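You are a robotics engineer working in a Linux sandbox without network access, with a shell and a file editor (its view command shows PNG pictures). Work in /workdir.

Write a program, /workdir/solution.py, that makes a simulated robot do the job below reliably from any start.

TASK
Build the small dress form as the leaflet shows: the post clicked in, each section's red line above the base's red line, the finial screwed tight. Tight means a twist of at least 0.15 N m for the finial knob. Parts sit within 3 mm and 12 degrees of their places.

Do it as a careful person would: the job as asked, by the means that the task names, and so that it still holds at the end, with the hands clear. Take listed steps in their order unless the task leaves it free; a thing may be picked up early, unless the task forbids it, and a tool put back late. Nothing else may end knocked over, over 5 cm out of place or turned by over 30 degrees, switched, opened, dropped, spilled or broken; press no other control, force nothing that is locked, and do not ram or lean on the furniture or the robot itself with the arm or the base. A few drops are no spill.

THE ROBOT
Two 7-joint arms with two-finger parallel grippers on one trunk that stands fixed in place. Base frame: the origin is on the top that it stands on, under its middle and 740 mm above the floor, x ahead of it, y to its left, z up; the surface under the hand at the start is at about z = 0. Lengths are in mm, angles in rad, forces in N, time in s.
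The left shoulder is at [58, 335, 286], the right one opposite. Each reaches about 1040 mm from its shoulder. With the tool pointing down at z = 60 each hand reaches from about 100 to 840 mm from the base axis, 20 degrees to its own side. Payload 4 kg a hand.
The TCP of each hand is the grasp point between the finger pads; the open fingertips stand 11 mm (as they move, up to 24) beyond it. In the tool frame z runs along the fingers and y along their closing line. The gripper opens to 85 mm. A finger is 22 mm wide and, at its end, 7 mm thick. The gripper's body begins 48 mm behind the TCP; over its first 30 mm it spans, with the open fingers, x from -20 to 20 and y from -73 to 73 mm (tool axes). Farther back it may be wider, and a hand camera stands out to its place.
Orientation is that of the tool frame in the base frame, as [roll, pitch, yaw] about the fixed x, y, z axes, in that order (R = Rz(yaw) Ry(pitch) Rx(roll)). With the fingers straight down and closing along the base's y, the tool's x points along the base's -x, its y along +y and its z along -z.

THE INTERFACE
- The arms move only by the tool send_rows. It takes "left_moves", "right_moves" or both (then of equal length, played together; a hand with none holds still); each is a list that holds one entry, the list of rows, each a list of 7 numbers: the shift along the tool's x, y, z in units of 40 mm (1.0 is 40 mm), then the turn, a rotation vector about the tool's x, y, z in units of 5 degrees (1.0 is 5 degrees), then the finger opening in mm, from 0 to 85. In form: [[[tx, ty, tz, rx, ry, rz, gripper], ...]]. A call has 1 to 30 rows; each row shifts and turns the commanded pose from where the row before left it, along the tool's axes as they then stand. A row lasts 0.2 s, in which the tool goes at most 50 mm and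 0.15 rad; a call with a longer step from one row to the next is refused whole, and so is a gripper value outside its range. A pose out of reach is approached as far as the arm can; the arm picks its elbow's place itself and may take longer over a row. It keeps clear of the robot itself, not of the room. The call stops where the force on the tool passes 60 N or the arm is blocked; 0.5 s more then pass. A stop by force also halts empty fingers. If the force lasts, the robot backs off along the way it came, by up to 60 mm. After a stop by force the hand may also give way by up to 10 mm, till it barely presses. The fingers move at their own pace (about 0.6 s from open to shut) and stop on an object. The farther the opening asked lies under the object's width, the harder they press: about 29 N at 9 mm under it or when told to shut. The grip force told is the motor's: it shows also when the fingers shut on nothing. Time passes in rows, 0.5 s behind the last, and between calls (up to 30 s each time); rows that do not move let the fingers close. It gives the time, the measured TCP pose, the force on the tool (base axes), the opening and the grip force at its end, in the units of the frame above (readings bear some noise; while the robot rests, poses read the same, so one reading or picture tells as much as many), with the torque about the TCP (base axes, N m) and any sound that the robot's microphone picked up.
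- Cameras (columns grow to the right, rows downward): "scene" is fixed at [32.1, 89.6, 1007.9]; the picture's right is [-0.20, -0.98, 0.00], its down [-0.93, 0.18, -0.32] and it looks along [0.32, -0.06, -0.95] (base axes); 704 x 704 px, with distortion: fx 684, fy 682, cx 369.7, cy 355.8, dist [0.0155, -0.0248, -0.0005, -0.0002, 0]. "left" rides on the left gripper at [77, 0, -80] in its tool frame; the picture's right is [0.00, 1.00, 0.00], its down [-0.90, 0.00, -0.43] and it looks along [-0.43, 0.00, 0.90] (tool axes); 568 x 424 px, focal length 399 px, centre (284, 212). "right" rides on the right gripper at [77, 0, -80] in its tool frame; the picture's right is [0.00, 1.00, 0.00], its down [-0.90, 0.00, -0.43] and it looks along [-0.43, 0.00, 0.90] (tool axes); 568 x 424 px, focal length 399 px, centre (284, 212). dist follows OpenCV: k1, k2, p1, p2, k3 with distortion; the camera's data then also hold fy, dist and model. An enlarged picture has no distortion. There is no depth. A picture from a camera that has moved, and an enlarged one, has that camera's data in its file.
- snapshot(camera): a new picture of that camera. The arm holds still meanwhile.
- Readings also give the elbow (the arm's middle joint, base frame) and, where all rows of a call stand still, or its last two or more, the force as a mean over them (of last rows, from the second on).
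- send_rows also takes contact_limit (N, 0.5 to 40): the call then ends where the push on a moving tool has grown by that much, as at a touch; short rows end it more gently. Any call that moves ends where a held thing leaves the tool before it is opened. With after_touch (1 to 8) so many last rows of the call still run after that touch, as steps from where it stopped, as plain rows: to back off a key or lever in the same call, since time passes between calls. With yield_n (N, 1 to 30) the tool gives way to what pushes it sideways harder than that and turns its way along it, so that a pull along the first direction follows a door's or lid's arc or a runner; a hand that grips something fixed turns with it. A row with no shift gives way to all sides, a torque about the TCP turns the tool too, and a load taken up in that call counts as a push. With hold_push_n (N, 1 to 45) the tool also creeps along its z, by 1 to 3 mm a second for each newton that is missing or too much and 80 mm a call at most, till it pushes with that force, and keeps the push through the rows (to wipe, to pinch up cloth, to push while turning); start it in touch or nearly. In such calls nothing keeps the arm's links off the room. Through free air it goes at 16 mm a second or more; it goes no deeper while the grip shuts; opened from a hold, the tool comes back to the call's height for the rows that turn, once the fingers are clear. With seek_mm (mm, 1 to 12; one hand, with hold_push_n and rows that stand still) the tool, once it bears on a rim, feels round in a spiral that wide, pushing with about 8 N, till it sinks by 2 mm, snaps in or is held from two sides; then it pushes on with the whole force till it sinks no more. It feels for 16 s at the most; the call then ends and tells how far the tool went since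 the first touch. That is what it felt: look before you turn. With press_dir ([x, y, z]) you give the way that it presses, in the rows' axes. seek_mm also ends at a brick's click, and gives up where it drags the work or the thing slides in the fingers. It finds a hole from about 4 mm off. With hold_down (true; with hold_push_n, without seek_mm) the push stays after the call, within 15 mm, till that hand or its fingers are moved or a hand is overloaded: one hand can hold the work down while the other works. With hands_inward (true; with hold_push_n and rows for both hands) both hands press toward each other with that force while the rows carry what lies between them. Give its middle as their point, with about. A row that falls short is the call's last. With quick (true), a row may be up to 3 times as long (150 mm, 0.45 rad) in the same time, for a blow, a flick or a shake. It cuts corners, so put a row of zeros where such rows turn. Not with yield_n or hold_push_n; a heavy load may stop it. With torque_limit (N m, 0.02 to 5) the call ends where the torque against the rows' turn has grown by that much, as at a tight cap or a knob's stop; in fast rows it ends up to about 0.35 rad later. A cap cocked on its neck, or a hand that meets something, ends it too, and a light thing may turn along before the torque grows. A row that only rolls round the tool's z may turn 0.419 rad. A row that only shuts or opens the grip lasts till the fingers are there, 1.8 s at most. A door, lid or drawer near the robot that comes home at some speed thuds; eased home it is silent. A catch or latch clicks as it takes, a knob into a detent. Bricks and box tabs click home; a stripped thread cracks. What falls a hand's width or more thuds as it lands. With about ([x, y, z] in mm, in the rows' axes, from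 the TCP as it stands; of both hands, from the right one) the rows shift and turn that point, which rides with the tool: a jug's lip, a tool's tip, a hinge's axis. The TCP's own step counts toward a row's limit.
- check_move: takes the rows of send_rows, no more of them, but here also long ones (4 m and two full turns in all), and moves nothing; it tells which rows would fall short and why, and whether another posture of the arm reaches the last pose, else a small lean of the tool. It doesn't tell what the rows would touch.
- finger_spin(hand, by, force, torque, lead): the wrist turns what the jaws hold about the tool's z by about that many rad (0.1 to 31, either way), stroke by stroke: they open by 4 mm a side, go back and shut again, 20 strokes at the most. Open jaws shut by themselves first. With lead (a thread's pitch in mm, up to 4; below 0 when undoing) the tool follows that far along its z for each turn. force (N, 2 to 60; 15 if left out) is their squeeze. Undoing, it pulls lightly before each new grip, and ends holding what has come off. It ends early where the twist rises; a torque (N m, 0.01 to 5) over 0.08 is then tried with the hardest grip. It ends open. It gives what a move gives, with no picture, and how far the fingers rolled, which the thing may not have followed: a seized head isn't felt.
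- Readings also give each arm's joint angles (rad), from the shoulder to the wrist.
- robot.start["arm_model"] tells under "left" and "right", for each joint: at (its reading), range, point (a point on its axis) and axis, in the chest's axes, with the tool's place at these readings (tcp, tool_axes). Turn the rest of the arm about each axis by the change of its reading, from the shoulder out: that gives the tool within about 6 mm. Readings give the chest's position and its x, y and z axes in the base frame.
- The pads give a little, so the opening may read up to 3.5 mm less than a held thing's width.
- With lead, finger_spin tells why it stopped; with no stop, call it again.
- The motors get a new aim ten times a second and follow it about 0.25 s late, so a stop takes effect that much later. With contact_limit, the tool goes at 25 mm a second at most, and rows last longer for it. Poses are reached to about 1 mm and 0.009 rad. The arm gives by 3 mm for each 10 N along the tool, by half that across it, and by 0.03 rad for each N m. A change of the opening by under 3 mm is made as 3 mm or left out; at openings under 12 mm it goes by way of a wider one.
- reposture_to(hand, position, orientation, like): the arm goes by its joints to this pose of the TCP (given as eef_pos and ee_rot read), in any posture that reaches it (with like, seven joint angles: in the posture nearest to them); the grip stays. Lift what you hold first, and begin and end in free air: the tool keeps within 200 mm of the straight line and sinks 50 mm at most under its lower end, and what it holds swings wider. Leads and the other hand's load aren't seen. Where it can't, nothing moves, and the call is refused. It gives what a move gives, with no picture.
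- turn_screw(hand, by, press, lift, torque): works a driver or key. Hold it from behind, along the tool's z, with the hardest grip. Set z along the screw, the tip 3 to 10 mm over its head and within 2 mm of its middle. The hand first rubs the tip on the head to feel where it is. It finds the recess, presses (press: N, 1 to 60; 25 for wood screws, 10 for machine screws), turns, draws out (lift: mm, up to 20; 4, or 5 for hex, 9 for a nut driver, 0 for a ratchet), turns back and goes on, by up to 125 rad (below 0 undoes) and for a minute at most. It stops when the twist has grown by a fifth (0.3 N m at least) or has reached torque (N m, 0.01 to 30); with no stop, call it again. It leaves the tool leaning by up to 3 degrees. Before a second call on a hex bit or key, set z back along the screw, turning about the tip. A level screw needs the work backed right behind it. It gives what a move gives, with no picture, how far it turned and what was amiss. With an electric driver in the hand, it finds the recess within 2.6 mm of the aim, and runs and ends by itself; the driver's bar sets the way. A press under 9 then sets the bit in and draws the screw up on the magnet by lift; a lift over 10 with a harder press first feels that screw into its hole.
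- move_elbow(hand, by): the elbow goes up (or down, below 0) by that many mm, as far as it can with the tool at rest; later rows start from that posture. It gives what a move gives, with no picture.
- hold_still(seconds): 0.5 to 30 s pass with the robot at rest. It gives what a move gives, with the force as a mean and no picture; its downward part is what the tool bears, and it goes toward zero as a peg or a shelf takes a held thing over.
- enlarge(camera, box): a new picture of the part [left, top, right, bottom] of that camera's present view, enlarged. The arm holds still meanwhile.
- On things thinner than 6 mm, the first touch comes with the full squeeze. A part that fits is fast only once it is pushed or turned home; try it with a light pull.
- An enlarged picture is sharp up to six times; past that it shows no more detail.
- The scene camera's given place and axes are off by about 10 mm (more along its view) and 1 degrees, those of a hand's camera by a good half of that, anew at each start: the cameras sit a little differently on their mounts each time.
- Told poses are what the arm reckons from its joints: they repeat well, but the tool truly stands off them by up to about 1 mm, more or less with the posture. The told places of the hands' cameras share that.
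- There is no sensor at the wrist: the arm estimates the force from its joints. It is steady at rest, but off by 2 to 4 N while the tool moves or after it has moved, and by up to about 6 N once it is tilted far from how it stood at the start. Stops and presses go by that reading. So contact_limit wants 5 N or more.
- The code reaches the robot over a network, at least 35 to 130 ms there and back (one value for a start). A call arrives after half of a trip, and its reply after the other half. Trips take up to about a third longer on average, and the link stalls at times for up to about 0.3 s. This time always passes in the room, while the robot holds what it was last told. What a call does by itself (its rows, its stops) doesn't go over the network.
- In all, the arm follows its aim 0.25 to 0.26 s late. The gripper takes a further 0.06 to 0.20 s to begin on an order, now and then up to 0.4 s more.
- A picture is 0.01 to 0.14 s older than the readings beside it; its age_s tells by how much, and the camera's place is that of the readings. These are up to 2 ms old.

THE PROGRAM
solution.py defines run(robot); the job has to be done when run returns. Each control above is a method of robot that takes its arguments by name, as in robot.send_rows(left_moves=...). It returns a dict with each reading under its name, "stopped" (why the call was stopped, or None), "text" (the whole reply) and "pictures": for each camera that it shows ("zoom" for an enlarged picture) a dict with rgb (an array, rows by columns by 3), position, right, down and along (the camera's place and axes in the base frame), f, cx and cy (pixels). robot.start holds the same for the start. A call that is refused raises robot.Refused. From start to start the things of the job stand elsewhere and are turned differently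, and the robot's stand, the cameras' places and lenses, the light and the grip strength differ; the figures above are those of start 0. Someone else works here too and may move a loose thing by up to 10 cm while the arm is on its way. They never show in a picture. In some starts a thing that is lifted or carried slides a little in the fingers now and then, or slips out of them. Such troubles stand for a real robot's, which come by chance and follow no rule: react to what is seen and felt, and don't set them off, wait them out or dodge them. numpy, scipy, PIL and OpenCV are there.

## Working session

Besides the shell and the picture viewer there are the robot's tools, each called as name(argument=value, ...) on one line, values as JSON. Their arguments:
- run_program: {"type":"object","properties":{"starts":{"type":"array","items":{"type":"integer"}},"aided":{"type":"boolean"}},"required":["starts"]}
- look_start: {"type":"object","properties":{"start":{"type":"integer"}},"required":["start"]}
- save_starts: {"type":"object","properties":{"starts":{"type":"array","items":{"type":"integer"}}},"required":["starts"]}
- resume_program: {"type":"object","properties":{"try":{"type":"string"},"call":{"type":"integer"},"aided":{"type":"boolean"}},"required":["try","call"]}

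Start 0 reads:
time_s: 0.0
left_eef_pos: [480.4, 254.7, 262.8]
left_ee_rot: [3.142, 0.004, 3.14]
left_force: [0.0, 0.0, 0.0]
left_moment: [0.0, 0.0, 0.0]
left_width: 85.1
left_finger_force: 0.0
left_joint angles: [-0.284, 0.396, -0.653, 1.6, 0.251, 1.229, 2.728]
left_elbow: [210.0, 381.0, 675.9]
right_eef_pos: [369.3, -72.6, 349.2]
right_ee_rot: [-3.14, -0.002, 3.14]
right_force: [0.0, 0.0, 0.0]
right_moment: [0.0, 0.0, 0.0]
right_width: 85.1
right_finger_force: 0.1
right_joint angles: [0.517, 0.229, -0.227, 1.468, 0.051, 1.452, 2.396]
right_elbow: [144.9, -288.1, 696.1]
chest position: [0.0, 0.2, 285.8]
chest axes: [[1.0, 0.0, 0.0], [0.0, 1.0, 0.0], [0.0, 0.0, 1.0]]
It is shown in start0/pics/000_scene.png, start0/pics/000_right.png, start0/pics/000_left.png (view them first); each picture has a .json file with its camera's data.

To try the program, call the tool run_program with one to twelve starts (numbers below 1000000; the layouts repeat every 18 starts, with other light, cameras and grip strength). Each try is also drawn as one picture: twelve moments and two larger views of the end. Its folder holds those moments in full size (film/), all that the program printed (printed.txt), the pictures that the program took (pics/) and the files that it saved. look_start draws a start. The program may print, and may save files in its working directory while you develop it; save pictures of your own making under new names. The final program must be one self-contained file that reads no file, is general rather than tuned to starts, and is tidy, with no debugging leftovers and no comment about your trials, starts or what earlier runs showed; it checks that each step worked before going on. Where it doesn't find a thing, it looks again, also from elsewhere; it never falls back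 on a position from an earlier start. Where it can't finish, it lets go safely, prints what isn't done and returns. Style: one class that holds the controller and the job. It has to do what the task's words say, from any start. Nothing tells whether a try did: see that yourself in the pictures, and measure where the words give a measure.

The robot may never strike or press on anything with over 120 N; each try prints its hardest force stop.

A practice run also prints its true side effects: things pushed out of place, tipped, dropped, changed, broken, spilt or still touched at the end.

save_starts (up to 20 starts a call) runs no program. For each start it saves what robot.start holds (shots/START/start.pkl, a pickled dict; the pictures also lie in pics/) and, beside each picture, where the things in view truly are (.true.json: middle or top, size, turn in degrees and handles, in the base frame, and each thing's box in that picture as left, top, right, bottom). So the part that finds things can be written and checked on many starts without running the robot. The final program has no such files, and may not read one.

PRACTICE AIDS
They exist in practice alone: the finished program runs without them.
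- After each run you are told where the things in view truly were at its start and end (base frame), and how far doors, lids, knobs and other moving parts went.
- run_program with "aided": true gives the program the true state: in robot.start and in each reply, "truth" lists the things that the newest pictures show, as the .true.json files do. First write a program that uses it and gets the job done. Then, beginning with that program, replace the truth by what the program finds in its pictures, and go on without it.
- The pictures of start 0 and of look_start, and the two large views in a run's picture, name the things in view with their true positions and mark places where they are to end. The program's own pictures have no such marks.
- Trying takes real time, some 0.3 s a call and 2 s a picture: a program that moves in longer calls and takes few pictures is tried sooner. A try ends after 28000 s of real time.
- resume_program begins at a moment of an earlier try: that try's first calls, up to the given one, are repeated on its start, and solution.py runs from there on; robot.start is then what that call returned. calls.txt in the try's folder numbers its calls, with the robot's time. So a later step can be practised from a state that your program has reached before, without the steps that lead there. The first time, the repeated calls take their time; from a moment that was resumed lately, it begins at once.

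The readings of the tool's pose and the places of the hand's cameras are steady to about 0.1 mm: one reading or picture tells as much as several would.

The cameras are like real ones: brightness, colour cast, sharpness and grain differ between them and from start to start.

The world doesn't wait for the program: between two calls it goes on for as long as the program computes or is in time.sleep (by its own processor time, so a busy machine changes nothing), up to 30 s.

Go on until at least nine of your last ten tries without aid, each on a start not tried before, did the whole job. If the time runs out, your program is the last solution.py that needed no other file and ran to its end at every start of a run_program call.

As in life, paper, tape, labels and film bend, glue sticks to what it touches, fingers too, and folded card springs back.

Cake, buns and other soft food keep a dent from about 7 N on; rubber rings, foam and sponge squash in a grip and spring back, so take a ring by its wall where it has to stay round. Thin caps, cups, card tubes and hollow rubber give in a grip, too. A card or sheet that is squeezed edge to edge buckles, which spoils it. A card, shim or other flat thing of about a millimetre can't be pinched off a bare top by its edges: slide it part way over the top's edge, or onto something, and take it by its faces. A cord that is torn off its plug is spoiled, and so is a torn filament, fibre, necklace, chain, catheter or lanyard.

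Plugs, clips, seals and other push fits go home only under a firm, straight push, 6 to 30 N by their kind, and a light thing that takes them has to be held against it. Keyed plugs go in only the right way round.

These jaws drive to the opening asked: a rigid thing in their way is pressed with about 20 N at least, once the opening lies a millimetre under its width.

```bash
cd /workdir; ls -laR . | head -50; cat start0/pics/*.json; nproc; free -g
```

```text
.:
total 16
drwxr-xr-x  4 agent agent 4096 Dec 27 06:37 .
drwxr-xr-x 22 root  root  4096 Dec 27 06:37 ..
drwxr-xr-x  2 agent agent 4096 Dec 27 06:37 pics
drwxr-xr-x  3 agent agent 4096 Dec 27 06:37 start0

./pics:
total 8
drwxr-xr-x 2 agent agent 4096 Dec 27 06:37 .
drwxr-xr-x 4 agent agent 4096 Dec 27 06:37 ..

./start0:
total 12
drwxr-xr-x 3 agent agent 4096 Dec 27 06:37 .
drwxr-xr-x 4 agent agent 4096 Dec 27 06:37 ..
drwxr-xr-x 2 agent agent 4096 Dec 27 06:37 pics

./start0/pics:
total 1216
drwxr-xr-x 2 agent agent   4096 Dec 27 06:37 .
drwxr-xr-x 3 agent agent   4096 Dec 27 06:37 ..
-rw-r--r-- 1 agent agent    194 Jan  1  1970 000_left.json
-rw-r--r-- 1 agent agent 317117 Jan  1  1970 000_left.png
-rw-r--r-- 1 agent agent    192 Jan  1  1970 000_right.json
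-rw-r--r-- 1 agent agent 342708 Jan  1  1970 000_right.png
-rw-r--r-- 1 agent agent    274 Jan  1  1970 000_scene.json
-rw-r--r-- 1 agent agent 559511 Jan  1  1970 000_scene.png
{"position": [403.0, 255.0, 343.5], "right": [0.0018, 1.0, -0.0008], "down": [0.9016, -0.0013, 0.4327], "along": [0.4327, -0.0015, -0.9016], "f": 398.9, "cx": 284.0, "cy": 212.0, "age_s": 0.021}{"position": [293.0, -73.0, 430.0], "right": [0.002, 1.0, -0.0015], "down": [0.9039, -0.0012, 0.4278], "along": [0.4278, -0.0022, -0.9039], "f": 398.9, "cx": 284.0, "cy": 212.0, "age_s": 0.03}{"position": [32.1, 89.6, 1007.9], "right": [-0.1955, -0.9807, 0.0], "down": [-0.9282, 0.185, -0.3229], "along": [0.3166, -0.0631, -0.9464], "f": 684.0, "cx": 369.7, "cy": 355.8, "fy": 682.0, "dist": [0.0155, -0.0248, -0.0005, -0.0002, 0], "model": "radial", "age_s": 0.067}2
               total        used        free      shared  buff/cache   available
Mem:               3           0           3           0           0           3
Swap:              0           0           0
```

View /workdir/start0/pics/000_scene.png

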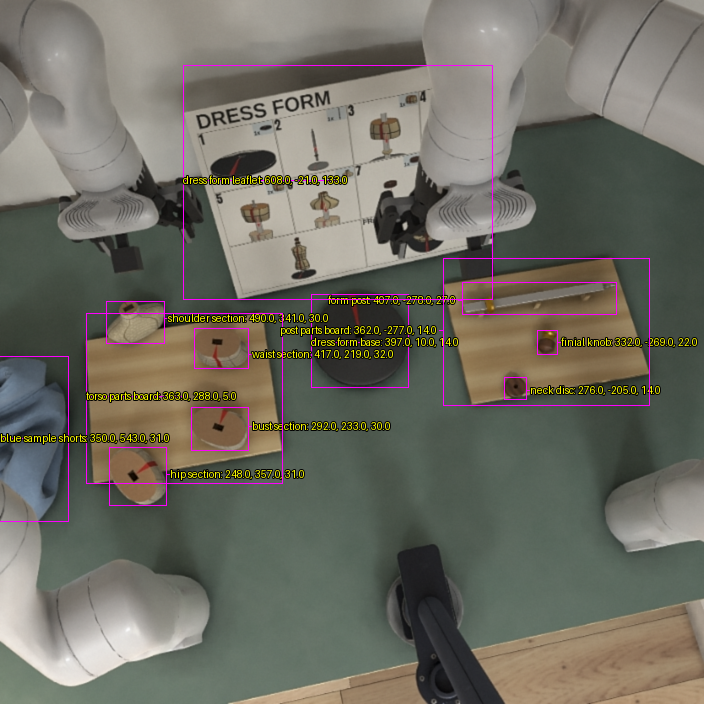

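View /workdir/start0/pics/000_right.png

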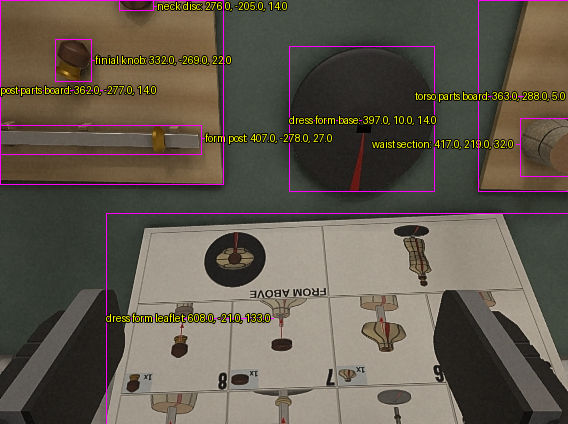

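View /workdir/start0/pics/000_left.png

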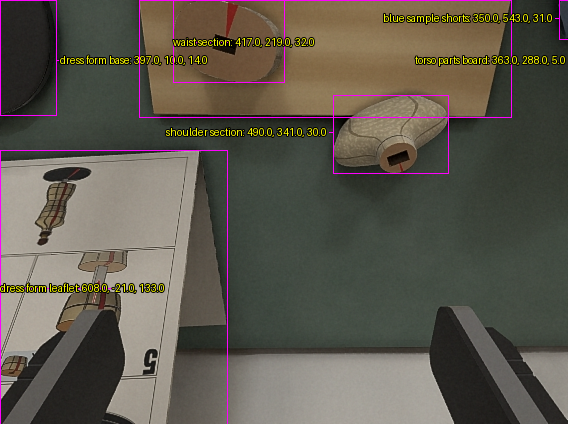

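save_starts(starts=[0,1,2,3,4,5,6,7,8,9,10,11,12,13,14,15,16,17])

```text
shots/0: start.pkl, pics/000_scene.true.json, pics/000_right.true.json, pics/000_left.true.json
shots/1: start.pkl, pics/000_scene.true.json, pics/000_right.true.json, pics/000_left.true.json
shots/2: start.pkl, pics/000_scene.true.json, pics/000_right.true.json, pics/000_left.true.json
shots/3: start.pkl, pics/000_scene.true.json, pics/000_right.true.json, pics/000_left.true.json
shots/4: start.pkl, pics/000_scene.true.json, pics/000_right.true.json, pics/000_left.true.json
shots/5: start.pkl, pics/000_scene.true.json, pics/000_right.true.json, pics/000_left.true.json
shots/6: start.pkl, pics/000_scene.true.json, pics/000_right.true.json, pics/000_left.true.json
shots/7: start.pkl, pics/000_scene.true.json, pics/000_right.true.json, pics/000_left.true.json
shots/8: start.pkl, pics/000_scene.true.json, pics/000_right.true.json, pics/000_left.true.json
shots/9: start.pkl, pics/000_scene.true.json, pics/000_right.true.json, pics/000_left.true.json
shots/10: start.pkl, pics/000_scene.true.json, pics/000_right.true.json, pics/000_left.true.json
shots/11: start.pkl, pics/000_scene.true.json, pics/000_right.true.json, pics/000_left.true.json
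shots/12: start.pkl, pics/000_scene.true.json, pics/000_right.true.json, pics/000_left.true.json
shots/13: start.pkl, pics/000_scene.true.json, pics/000_right.true.json, pics/000_left.true.json
shots/14: start.pkl, pics/000_scene.true.json, pics/000_right.true.json, pics/000_left.true.json
shots/15: start.pkl, pics/000_scene.true.json, pics/000_right.true.json, pics/000_left.true.json
shots/16: start.pkl, pics/000_scene.true.json, pics/000_right.true.json, pics/000_left.true.json
shots/17: start.pkl, pics/000_scene.true.json, pics/000_right.true.json, pics/000_left.true.json
```

look_start(start=1)

```text
time_s: 0.0
left_eef_pos: [501.1, 209.7, 286.8]
left_ee_rot: [-3.141, 0.0, -3.141]
left_force: [0.0, 0.0, 0.0]
left_moment: [0.0, 0.0, 0.0]
left_width: 85.1
left_finger_force: 0.1
left_joint angles: [-0.401, 0.646, -1.203, 1.433, 0.599, 1.466, 2.353]
left_elbow: [285.0, 436.1, 626.0]
right_eef_pos: [443.4, -123.7, 303.5]
right_ee_rot: [-3.14, 0.002, 3.14]
right_force: [0.0, 0.0, 0.0]
right_moment: [0.0, 0.0, 0.0]
right_width: 85.1
right_finger_force: 0.0
right_joint angles: [0.061, 0.38, -0.628, 1.477, 0.227, 1.358, 2.435]
right_elbow: [212.9, -327.0, 678.0]
chest position: [-0.0, 0.1, 285.7]
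chest axes: [[1.0, 0.0, 0.0], [0.0, 1.0, 0.0], [0.0, 0.0, 1.0]]
pictures: runs/002_start1/pics/000_scene.png, runs/002_start1/pics/000_right.png, runs/002_start1/pics/000_left.png
```

```bash
cd /workdir; cat shots/0/pics/000_scene.true.json; echo; python3 -c "
import pickle
d=pickle.load(open('shots/0/start.pkl','rb'))
for k,v in d.items():
    if k=='pictures':
        for c,p in v.items(): print(c,{a:(b if a!='rgb' else b.shape) for a,b in p.items()})
    else: print(k,':',v)
"; python3 --version; pip list 2>/dev/null
```

```text
{"time_s": 0.0, "things": [{"name": "dress form base", "centre": [397.0, 10.0, 14.0], "size": [150.0, 150.0, 28.0], "yaw": 89.0, "tilt": 0, "foot_top_z": [0.0, 28.0], "box": [311, 294, 408, 387]}, {"name": "hip section", "centre": [248.0, 357.0, 31.0], "size": [88.0, 55.0, 45.0], "yaw": 27.0, "tilt": 13, "foot_top_z": [-3.0, 64.0], "box": [109, 447, 166, 505]}, {"name": "waist section", "centre": [417.0, 219.0, 32.0], "size": [78.0, 50.0, 45.0], "yaw": -106.0, "tilt": 0, "foot_top_z": [9.0, 54.0], "box": [194, 328, 248, 368]}, {"name": "bust section", "centre": [292.0, 233.0, 30.0], "size": [80.0, 55.0, 42.0], "yaw": 61.0, "tilt": 0, "foot_top_z": [9.0, 51.0], "box": [191, 407, 248, 450]}, {"name": "shoulder section", "centre": [490.0, 341.0, 30.0], "size": [90.0, 50.0, 48.0], "yaw": 113.0, "tilt": 12, "foot_top_z": [-2.0, 62.0], "box": [106, 301, 164, 343]}, {"name": "neck disc", "centre": [276.0, -205.0, 14.0], "size": [32.0, 32.0, 10.0], "yaw": 70.0, "tilt": 0, "foot_top_z": [9.0, 19.0], "box": [504, 377, 526, 399]}, {"name": "form post", "centre": [407.0, -278.0, 27.0], "size": [28.0, 28.0, 244.0], "yaw": -1.0, "tilt": 90, "foot_top_z": [13.0, 41.0], "box": [462, 282, 616, 314]}, {"name": "finial knob", "centre": [332.0, -269.0, 22.0],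 "size": [27.0, 27.0, 34.0], "yaw": 151.0, "tilt": 93, "foot_top_z": [8.0, 37.0], "box": [537, 330, 557, 354]}, {"name": "torso parts board", "centre": [363.0, 288.0, 5.0], "size": [270.0, 220.0, 9.0], "yaw": -91.0, "tilt": 0, "foot_top_z": [0.0, 9.0], "box": [86, 313, 282, 483]}, {"name": "dress form leaflet", "centre": [608.0, -21.0, 133.0], "size": [420.0, 193.0, 265.0], "yaw": -87.0, "tilt": 0, "foot_top_z": [0.0, 265.0], "box": [183, 65, 492, 299]}, {"name": "blue sample shorts", "centre": [350.0, 543.0, 31.0], "corners": [[214.0, 505.0, 14.0], [422.0, 458.0, 67.0], [462.0, 568.0, 5.0], [322.0, 648.0, 9.0]], "top_z": 102.0, "own_corners": [[308.0, 503.0, 1.0], [435.0, 531.0, 2.0], [400.0, 580.0, 2.0], [264.0, 590.0, 1.0]], "lies_open": 0.23, "neck": [353.0, 651.0, 4.0], "box": [-2, 356, 68, 521]}, {"name": "post parts board", "centre": [362.0, -277.0, 14.0], "size": [280.0, 200.0, 27.0], "yaw": -91.0, "tilt": 0, "foot_top_z": [0.0, 27.0], "box": [443, 258, 649, 405]}]}
stopped : None
text : time_s: 0.0
left_eef_pos: [480.4, 254.7, 262.8]
left_ee_rot: [3.142, 0.004, 3.14]
left_force: [0.0, 0.0, 0.0]
left_moment: [0.0, 0.0, 0.0]
left_width: 85.1
left_finger_force: 0.0
left_joint angles: [-0.284, 0.396, -0.653, 1.6, 0.251, 1.229, 2.728]
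left_elbow: [210.0, 381.0, 675.9]
right_eef_pos: [369.3, -72.6, 349.2]
right_ee_rot: [-3.14, -0.002, 3.14]
right_force: [0.0, 0.0, 0.0]
right_moment: [0.0, 0.0, 0.0]
right_width: 85.1
right_finger_force: 0.1
right_joint angles: [0.517, 0.229, -0.227, 1.468, 0.051, 1.452, 2.396]
right_elbow: [144.9, -288.1, 696.1]
chest position: [0.0, 0.2, 285.8]
chest axes: [[1.0, 0.0, 0.0], [0.0, 1.0, 0.0], [0.0, 0.0, 1.0]]
time_s : 0.0
left_eef_pos : [480.4, 254.7, 262.8]
left_ee_rot : [3.142, 0.004, 3.14]
left_force : [0.0, 0.0, 0.0]
left_moment : [0.0, 0.0, 0.0]
left_width : 85.1
left_finger_force : 0.0
left_joint angles : [-0.284, 0.396, -0.653, 1.6, 0.251, 1.229, 2.728]
left_elbow : [210.0, 381.0, 675.9]
right_eef_pos : [369.3, -72.6, 349.2]
right_ee_rot : [-3.14, -0.002, 3.14]
right_force : [0.0, 0.0, 0.0]
right_moment : [0.0, 0.0, 0.0]
right_width : 85.1
right_finger_force : 0.1
right_joint angles : [0.517, 0.229, -0.227, 1.468, 0.051, 1.452, 2.396]
right_elbow : [144.9, -288.1, 696.1]
chest position : [0.0, 0.2, 285.8]
chest axes : [[1.0, 0.0, 0.0], [0.0, 1.0, 0.0], [0.0, 0.0, 1.0]]
scene {'position': array([  32.1,   89.6, 1007.9]), 'right': array([-0.1955, -0.9807,  0.    ]), 'down': array([-0.9282,  0.185 , -0.3229]), 'along': array([ 0.3166, -0.0631, -0.9464]), 'f': 684.0, 'cx': 369.7, 'cy': 355.8, 'fy': 682.0, 'dist': array([ 0.0155, -0.0248, -0.0005, -0.0002,  0.    ]), 'model': 'radial', 'age_s': 0.067, 'rgb': (704, 704, 3)}
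right {'position': array([293., -73., 430.]), 'right': array([ 0.002 ,  1.    , -0.0015]), 'down': array([ 0.9039, -0.0012,  0.4278]), 'along': array([ 0.4278, -0.0022, -0.9039]), 'f': 398.9, 'cx': 284.0, 'cy': 212.0, 'age_s': 0.03, 'rgb': (424, 568, 3)}
left {'position': array([403. , 255. , 343.5]), 'right': array([ 1.8e-03,  1.0e+00, -8.0e-04]), 'down': array([ 0.9016, -0.0013,  0.4327]), 'along': array([ 0.4327, -0.0015, -0.9016]), 'f': 398.9, 'cx': 284.0, 'cy': 212.0, 'age_s': 0.021, 'rgb': (424, 568, 3)}
arm_model : {'left': {'at': [-0.28414, 0.39532, -0.65275, 1.60012, 0.25168, 1.22819, 2.72778], 'range': [[-3.05433, 3.05433], [-2.19911, 2.19911], [-3.05433, 3.05433], [0.03491, 2.53073], [-3.05433, 3.05433], [-2.04204, 2.04204], [-3.05433, 3.05433]], 'point': [[60.0, 330.0, -128.3], [58.5, 335.2, 0.0], [134.5, 364.0, 194.2], [210.2, 380.9, 389.8], [388.1, 295.7, 321.9], [479.4, 255.2, 286.7], [479.9, 255.0, 119.2]], 'axis': [[0.0, 0.0, -1.0], [-0.2804, 0.9599, 0.0], [0.3697, 0.108, 0.9229], [0.3153, 0.9197, -0.2339], [0.8628, -0.3804, -0.3328], [0.4037, 0.9149, 0.0009], [0.0033, -0.0005, -1.0]], 'slides': [False, False, False, False, False, False, False], 'tcp': [480.4, 254.9, -22.8], 'tool_axes': [[-1.0, 0.0017, -0.0033], [0.0017, 1.0, -0.0005], [0.0033, -0.0005, -1.0]]}, 'right': {'at': [0.51609, 0.22899, -0.22672, 1.46747, 0.05079, 1.45299, 2.39651], 'range': [[-3.05433, 3.05433], [-2.19911, 2.19911], [-3.05433, 3.05433], [0.03491, 2.53073], [-3.05433, 3.05433], [-2.04204, 2.04204], [-3.05433, 3.05433]], 'point': [[60.0, -330.0, -128.3], [62.7, -334.7, 0.0], [107.3, -316.7, 204.9], [144.6, -288.4, 410.1], [292.7, -143.6, 385.5], [370.0, -72.3, 372.9], [369.5, -72.4, 205.4]], 'axis': [[0.0, 0.0, 1.0], [-0.4935, 0.8697, 0.0], [-0.1974, -0.112, -0.9739], [-0.6713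, 0.7394, 0.051], [-0.731, -0.6718, 0.1196], [-0.6767, 0.7363, 0.0006], [0.0019, 0.001, 1.0]], 'slides': [False, False, False, False, False, False, False], 'tcp': [369.3, -72.5, 63.4], 'tool_axes': [[-1.0, 0.0019, 0.0019], [0.0019, 1.0, -0.001], [-0.0019, -0.001, -1.0]]}}
Python 3.13.15
```

```bash
cd /workdir; mkdir -p v; python3 -c "
from PIL import Image
for g in range(3):
    W=Image.new('RGB',(704*3,704*2))
    for i in range(6):
        W.paste(Image.open(f'shots/{g*6+i}/pics/000_scene.png'),(704*(i%3),704*(i//3)))
    W.save(f'v/scenes{g}.png')
"
```

```text
(no output)
```

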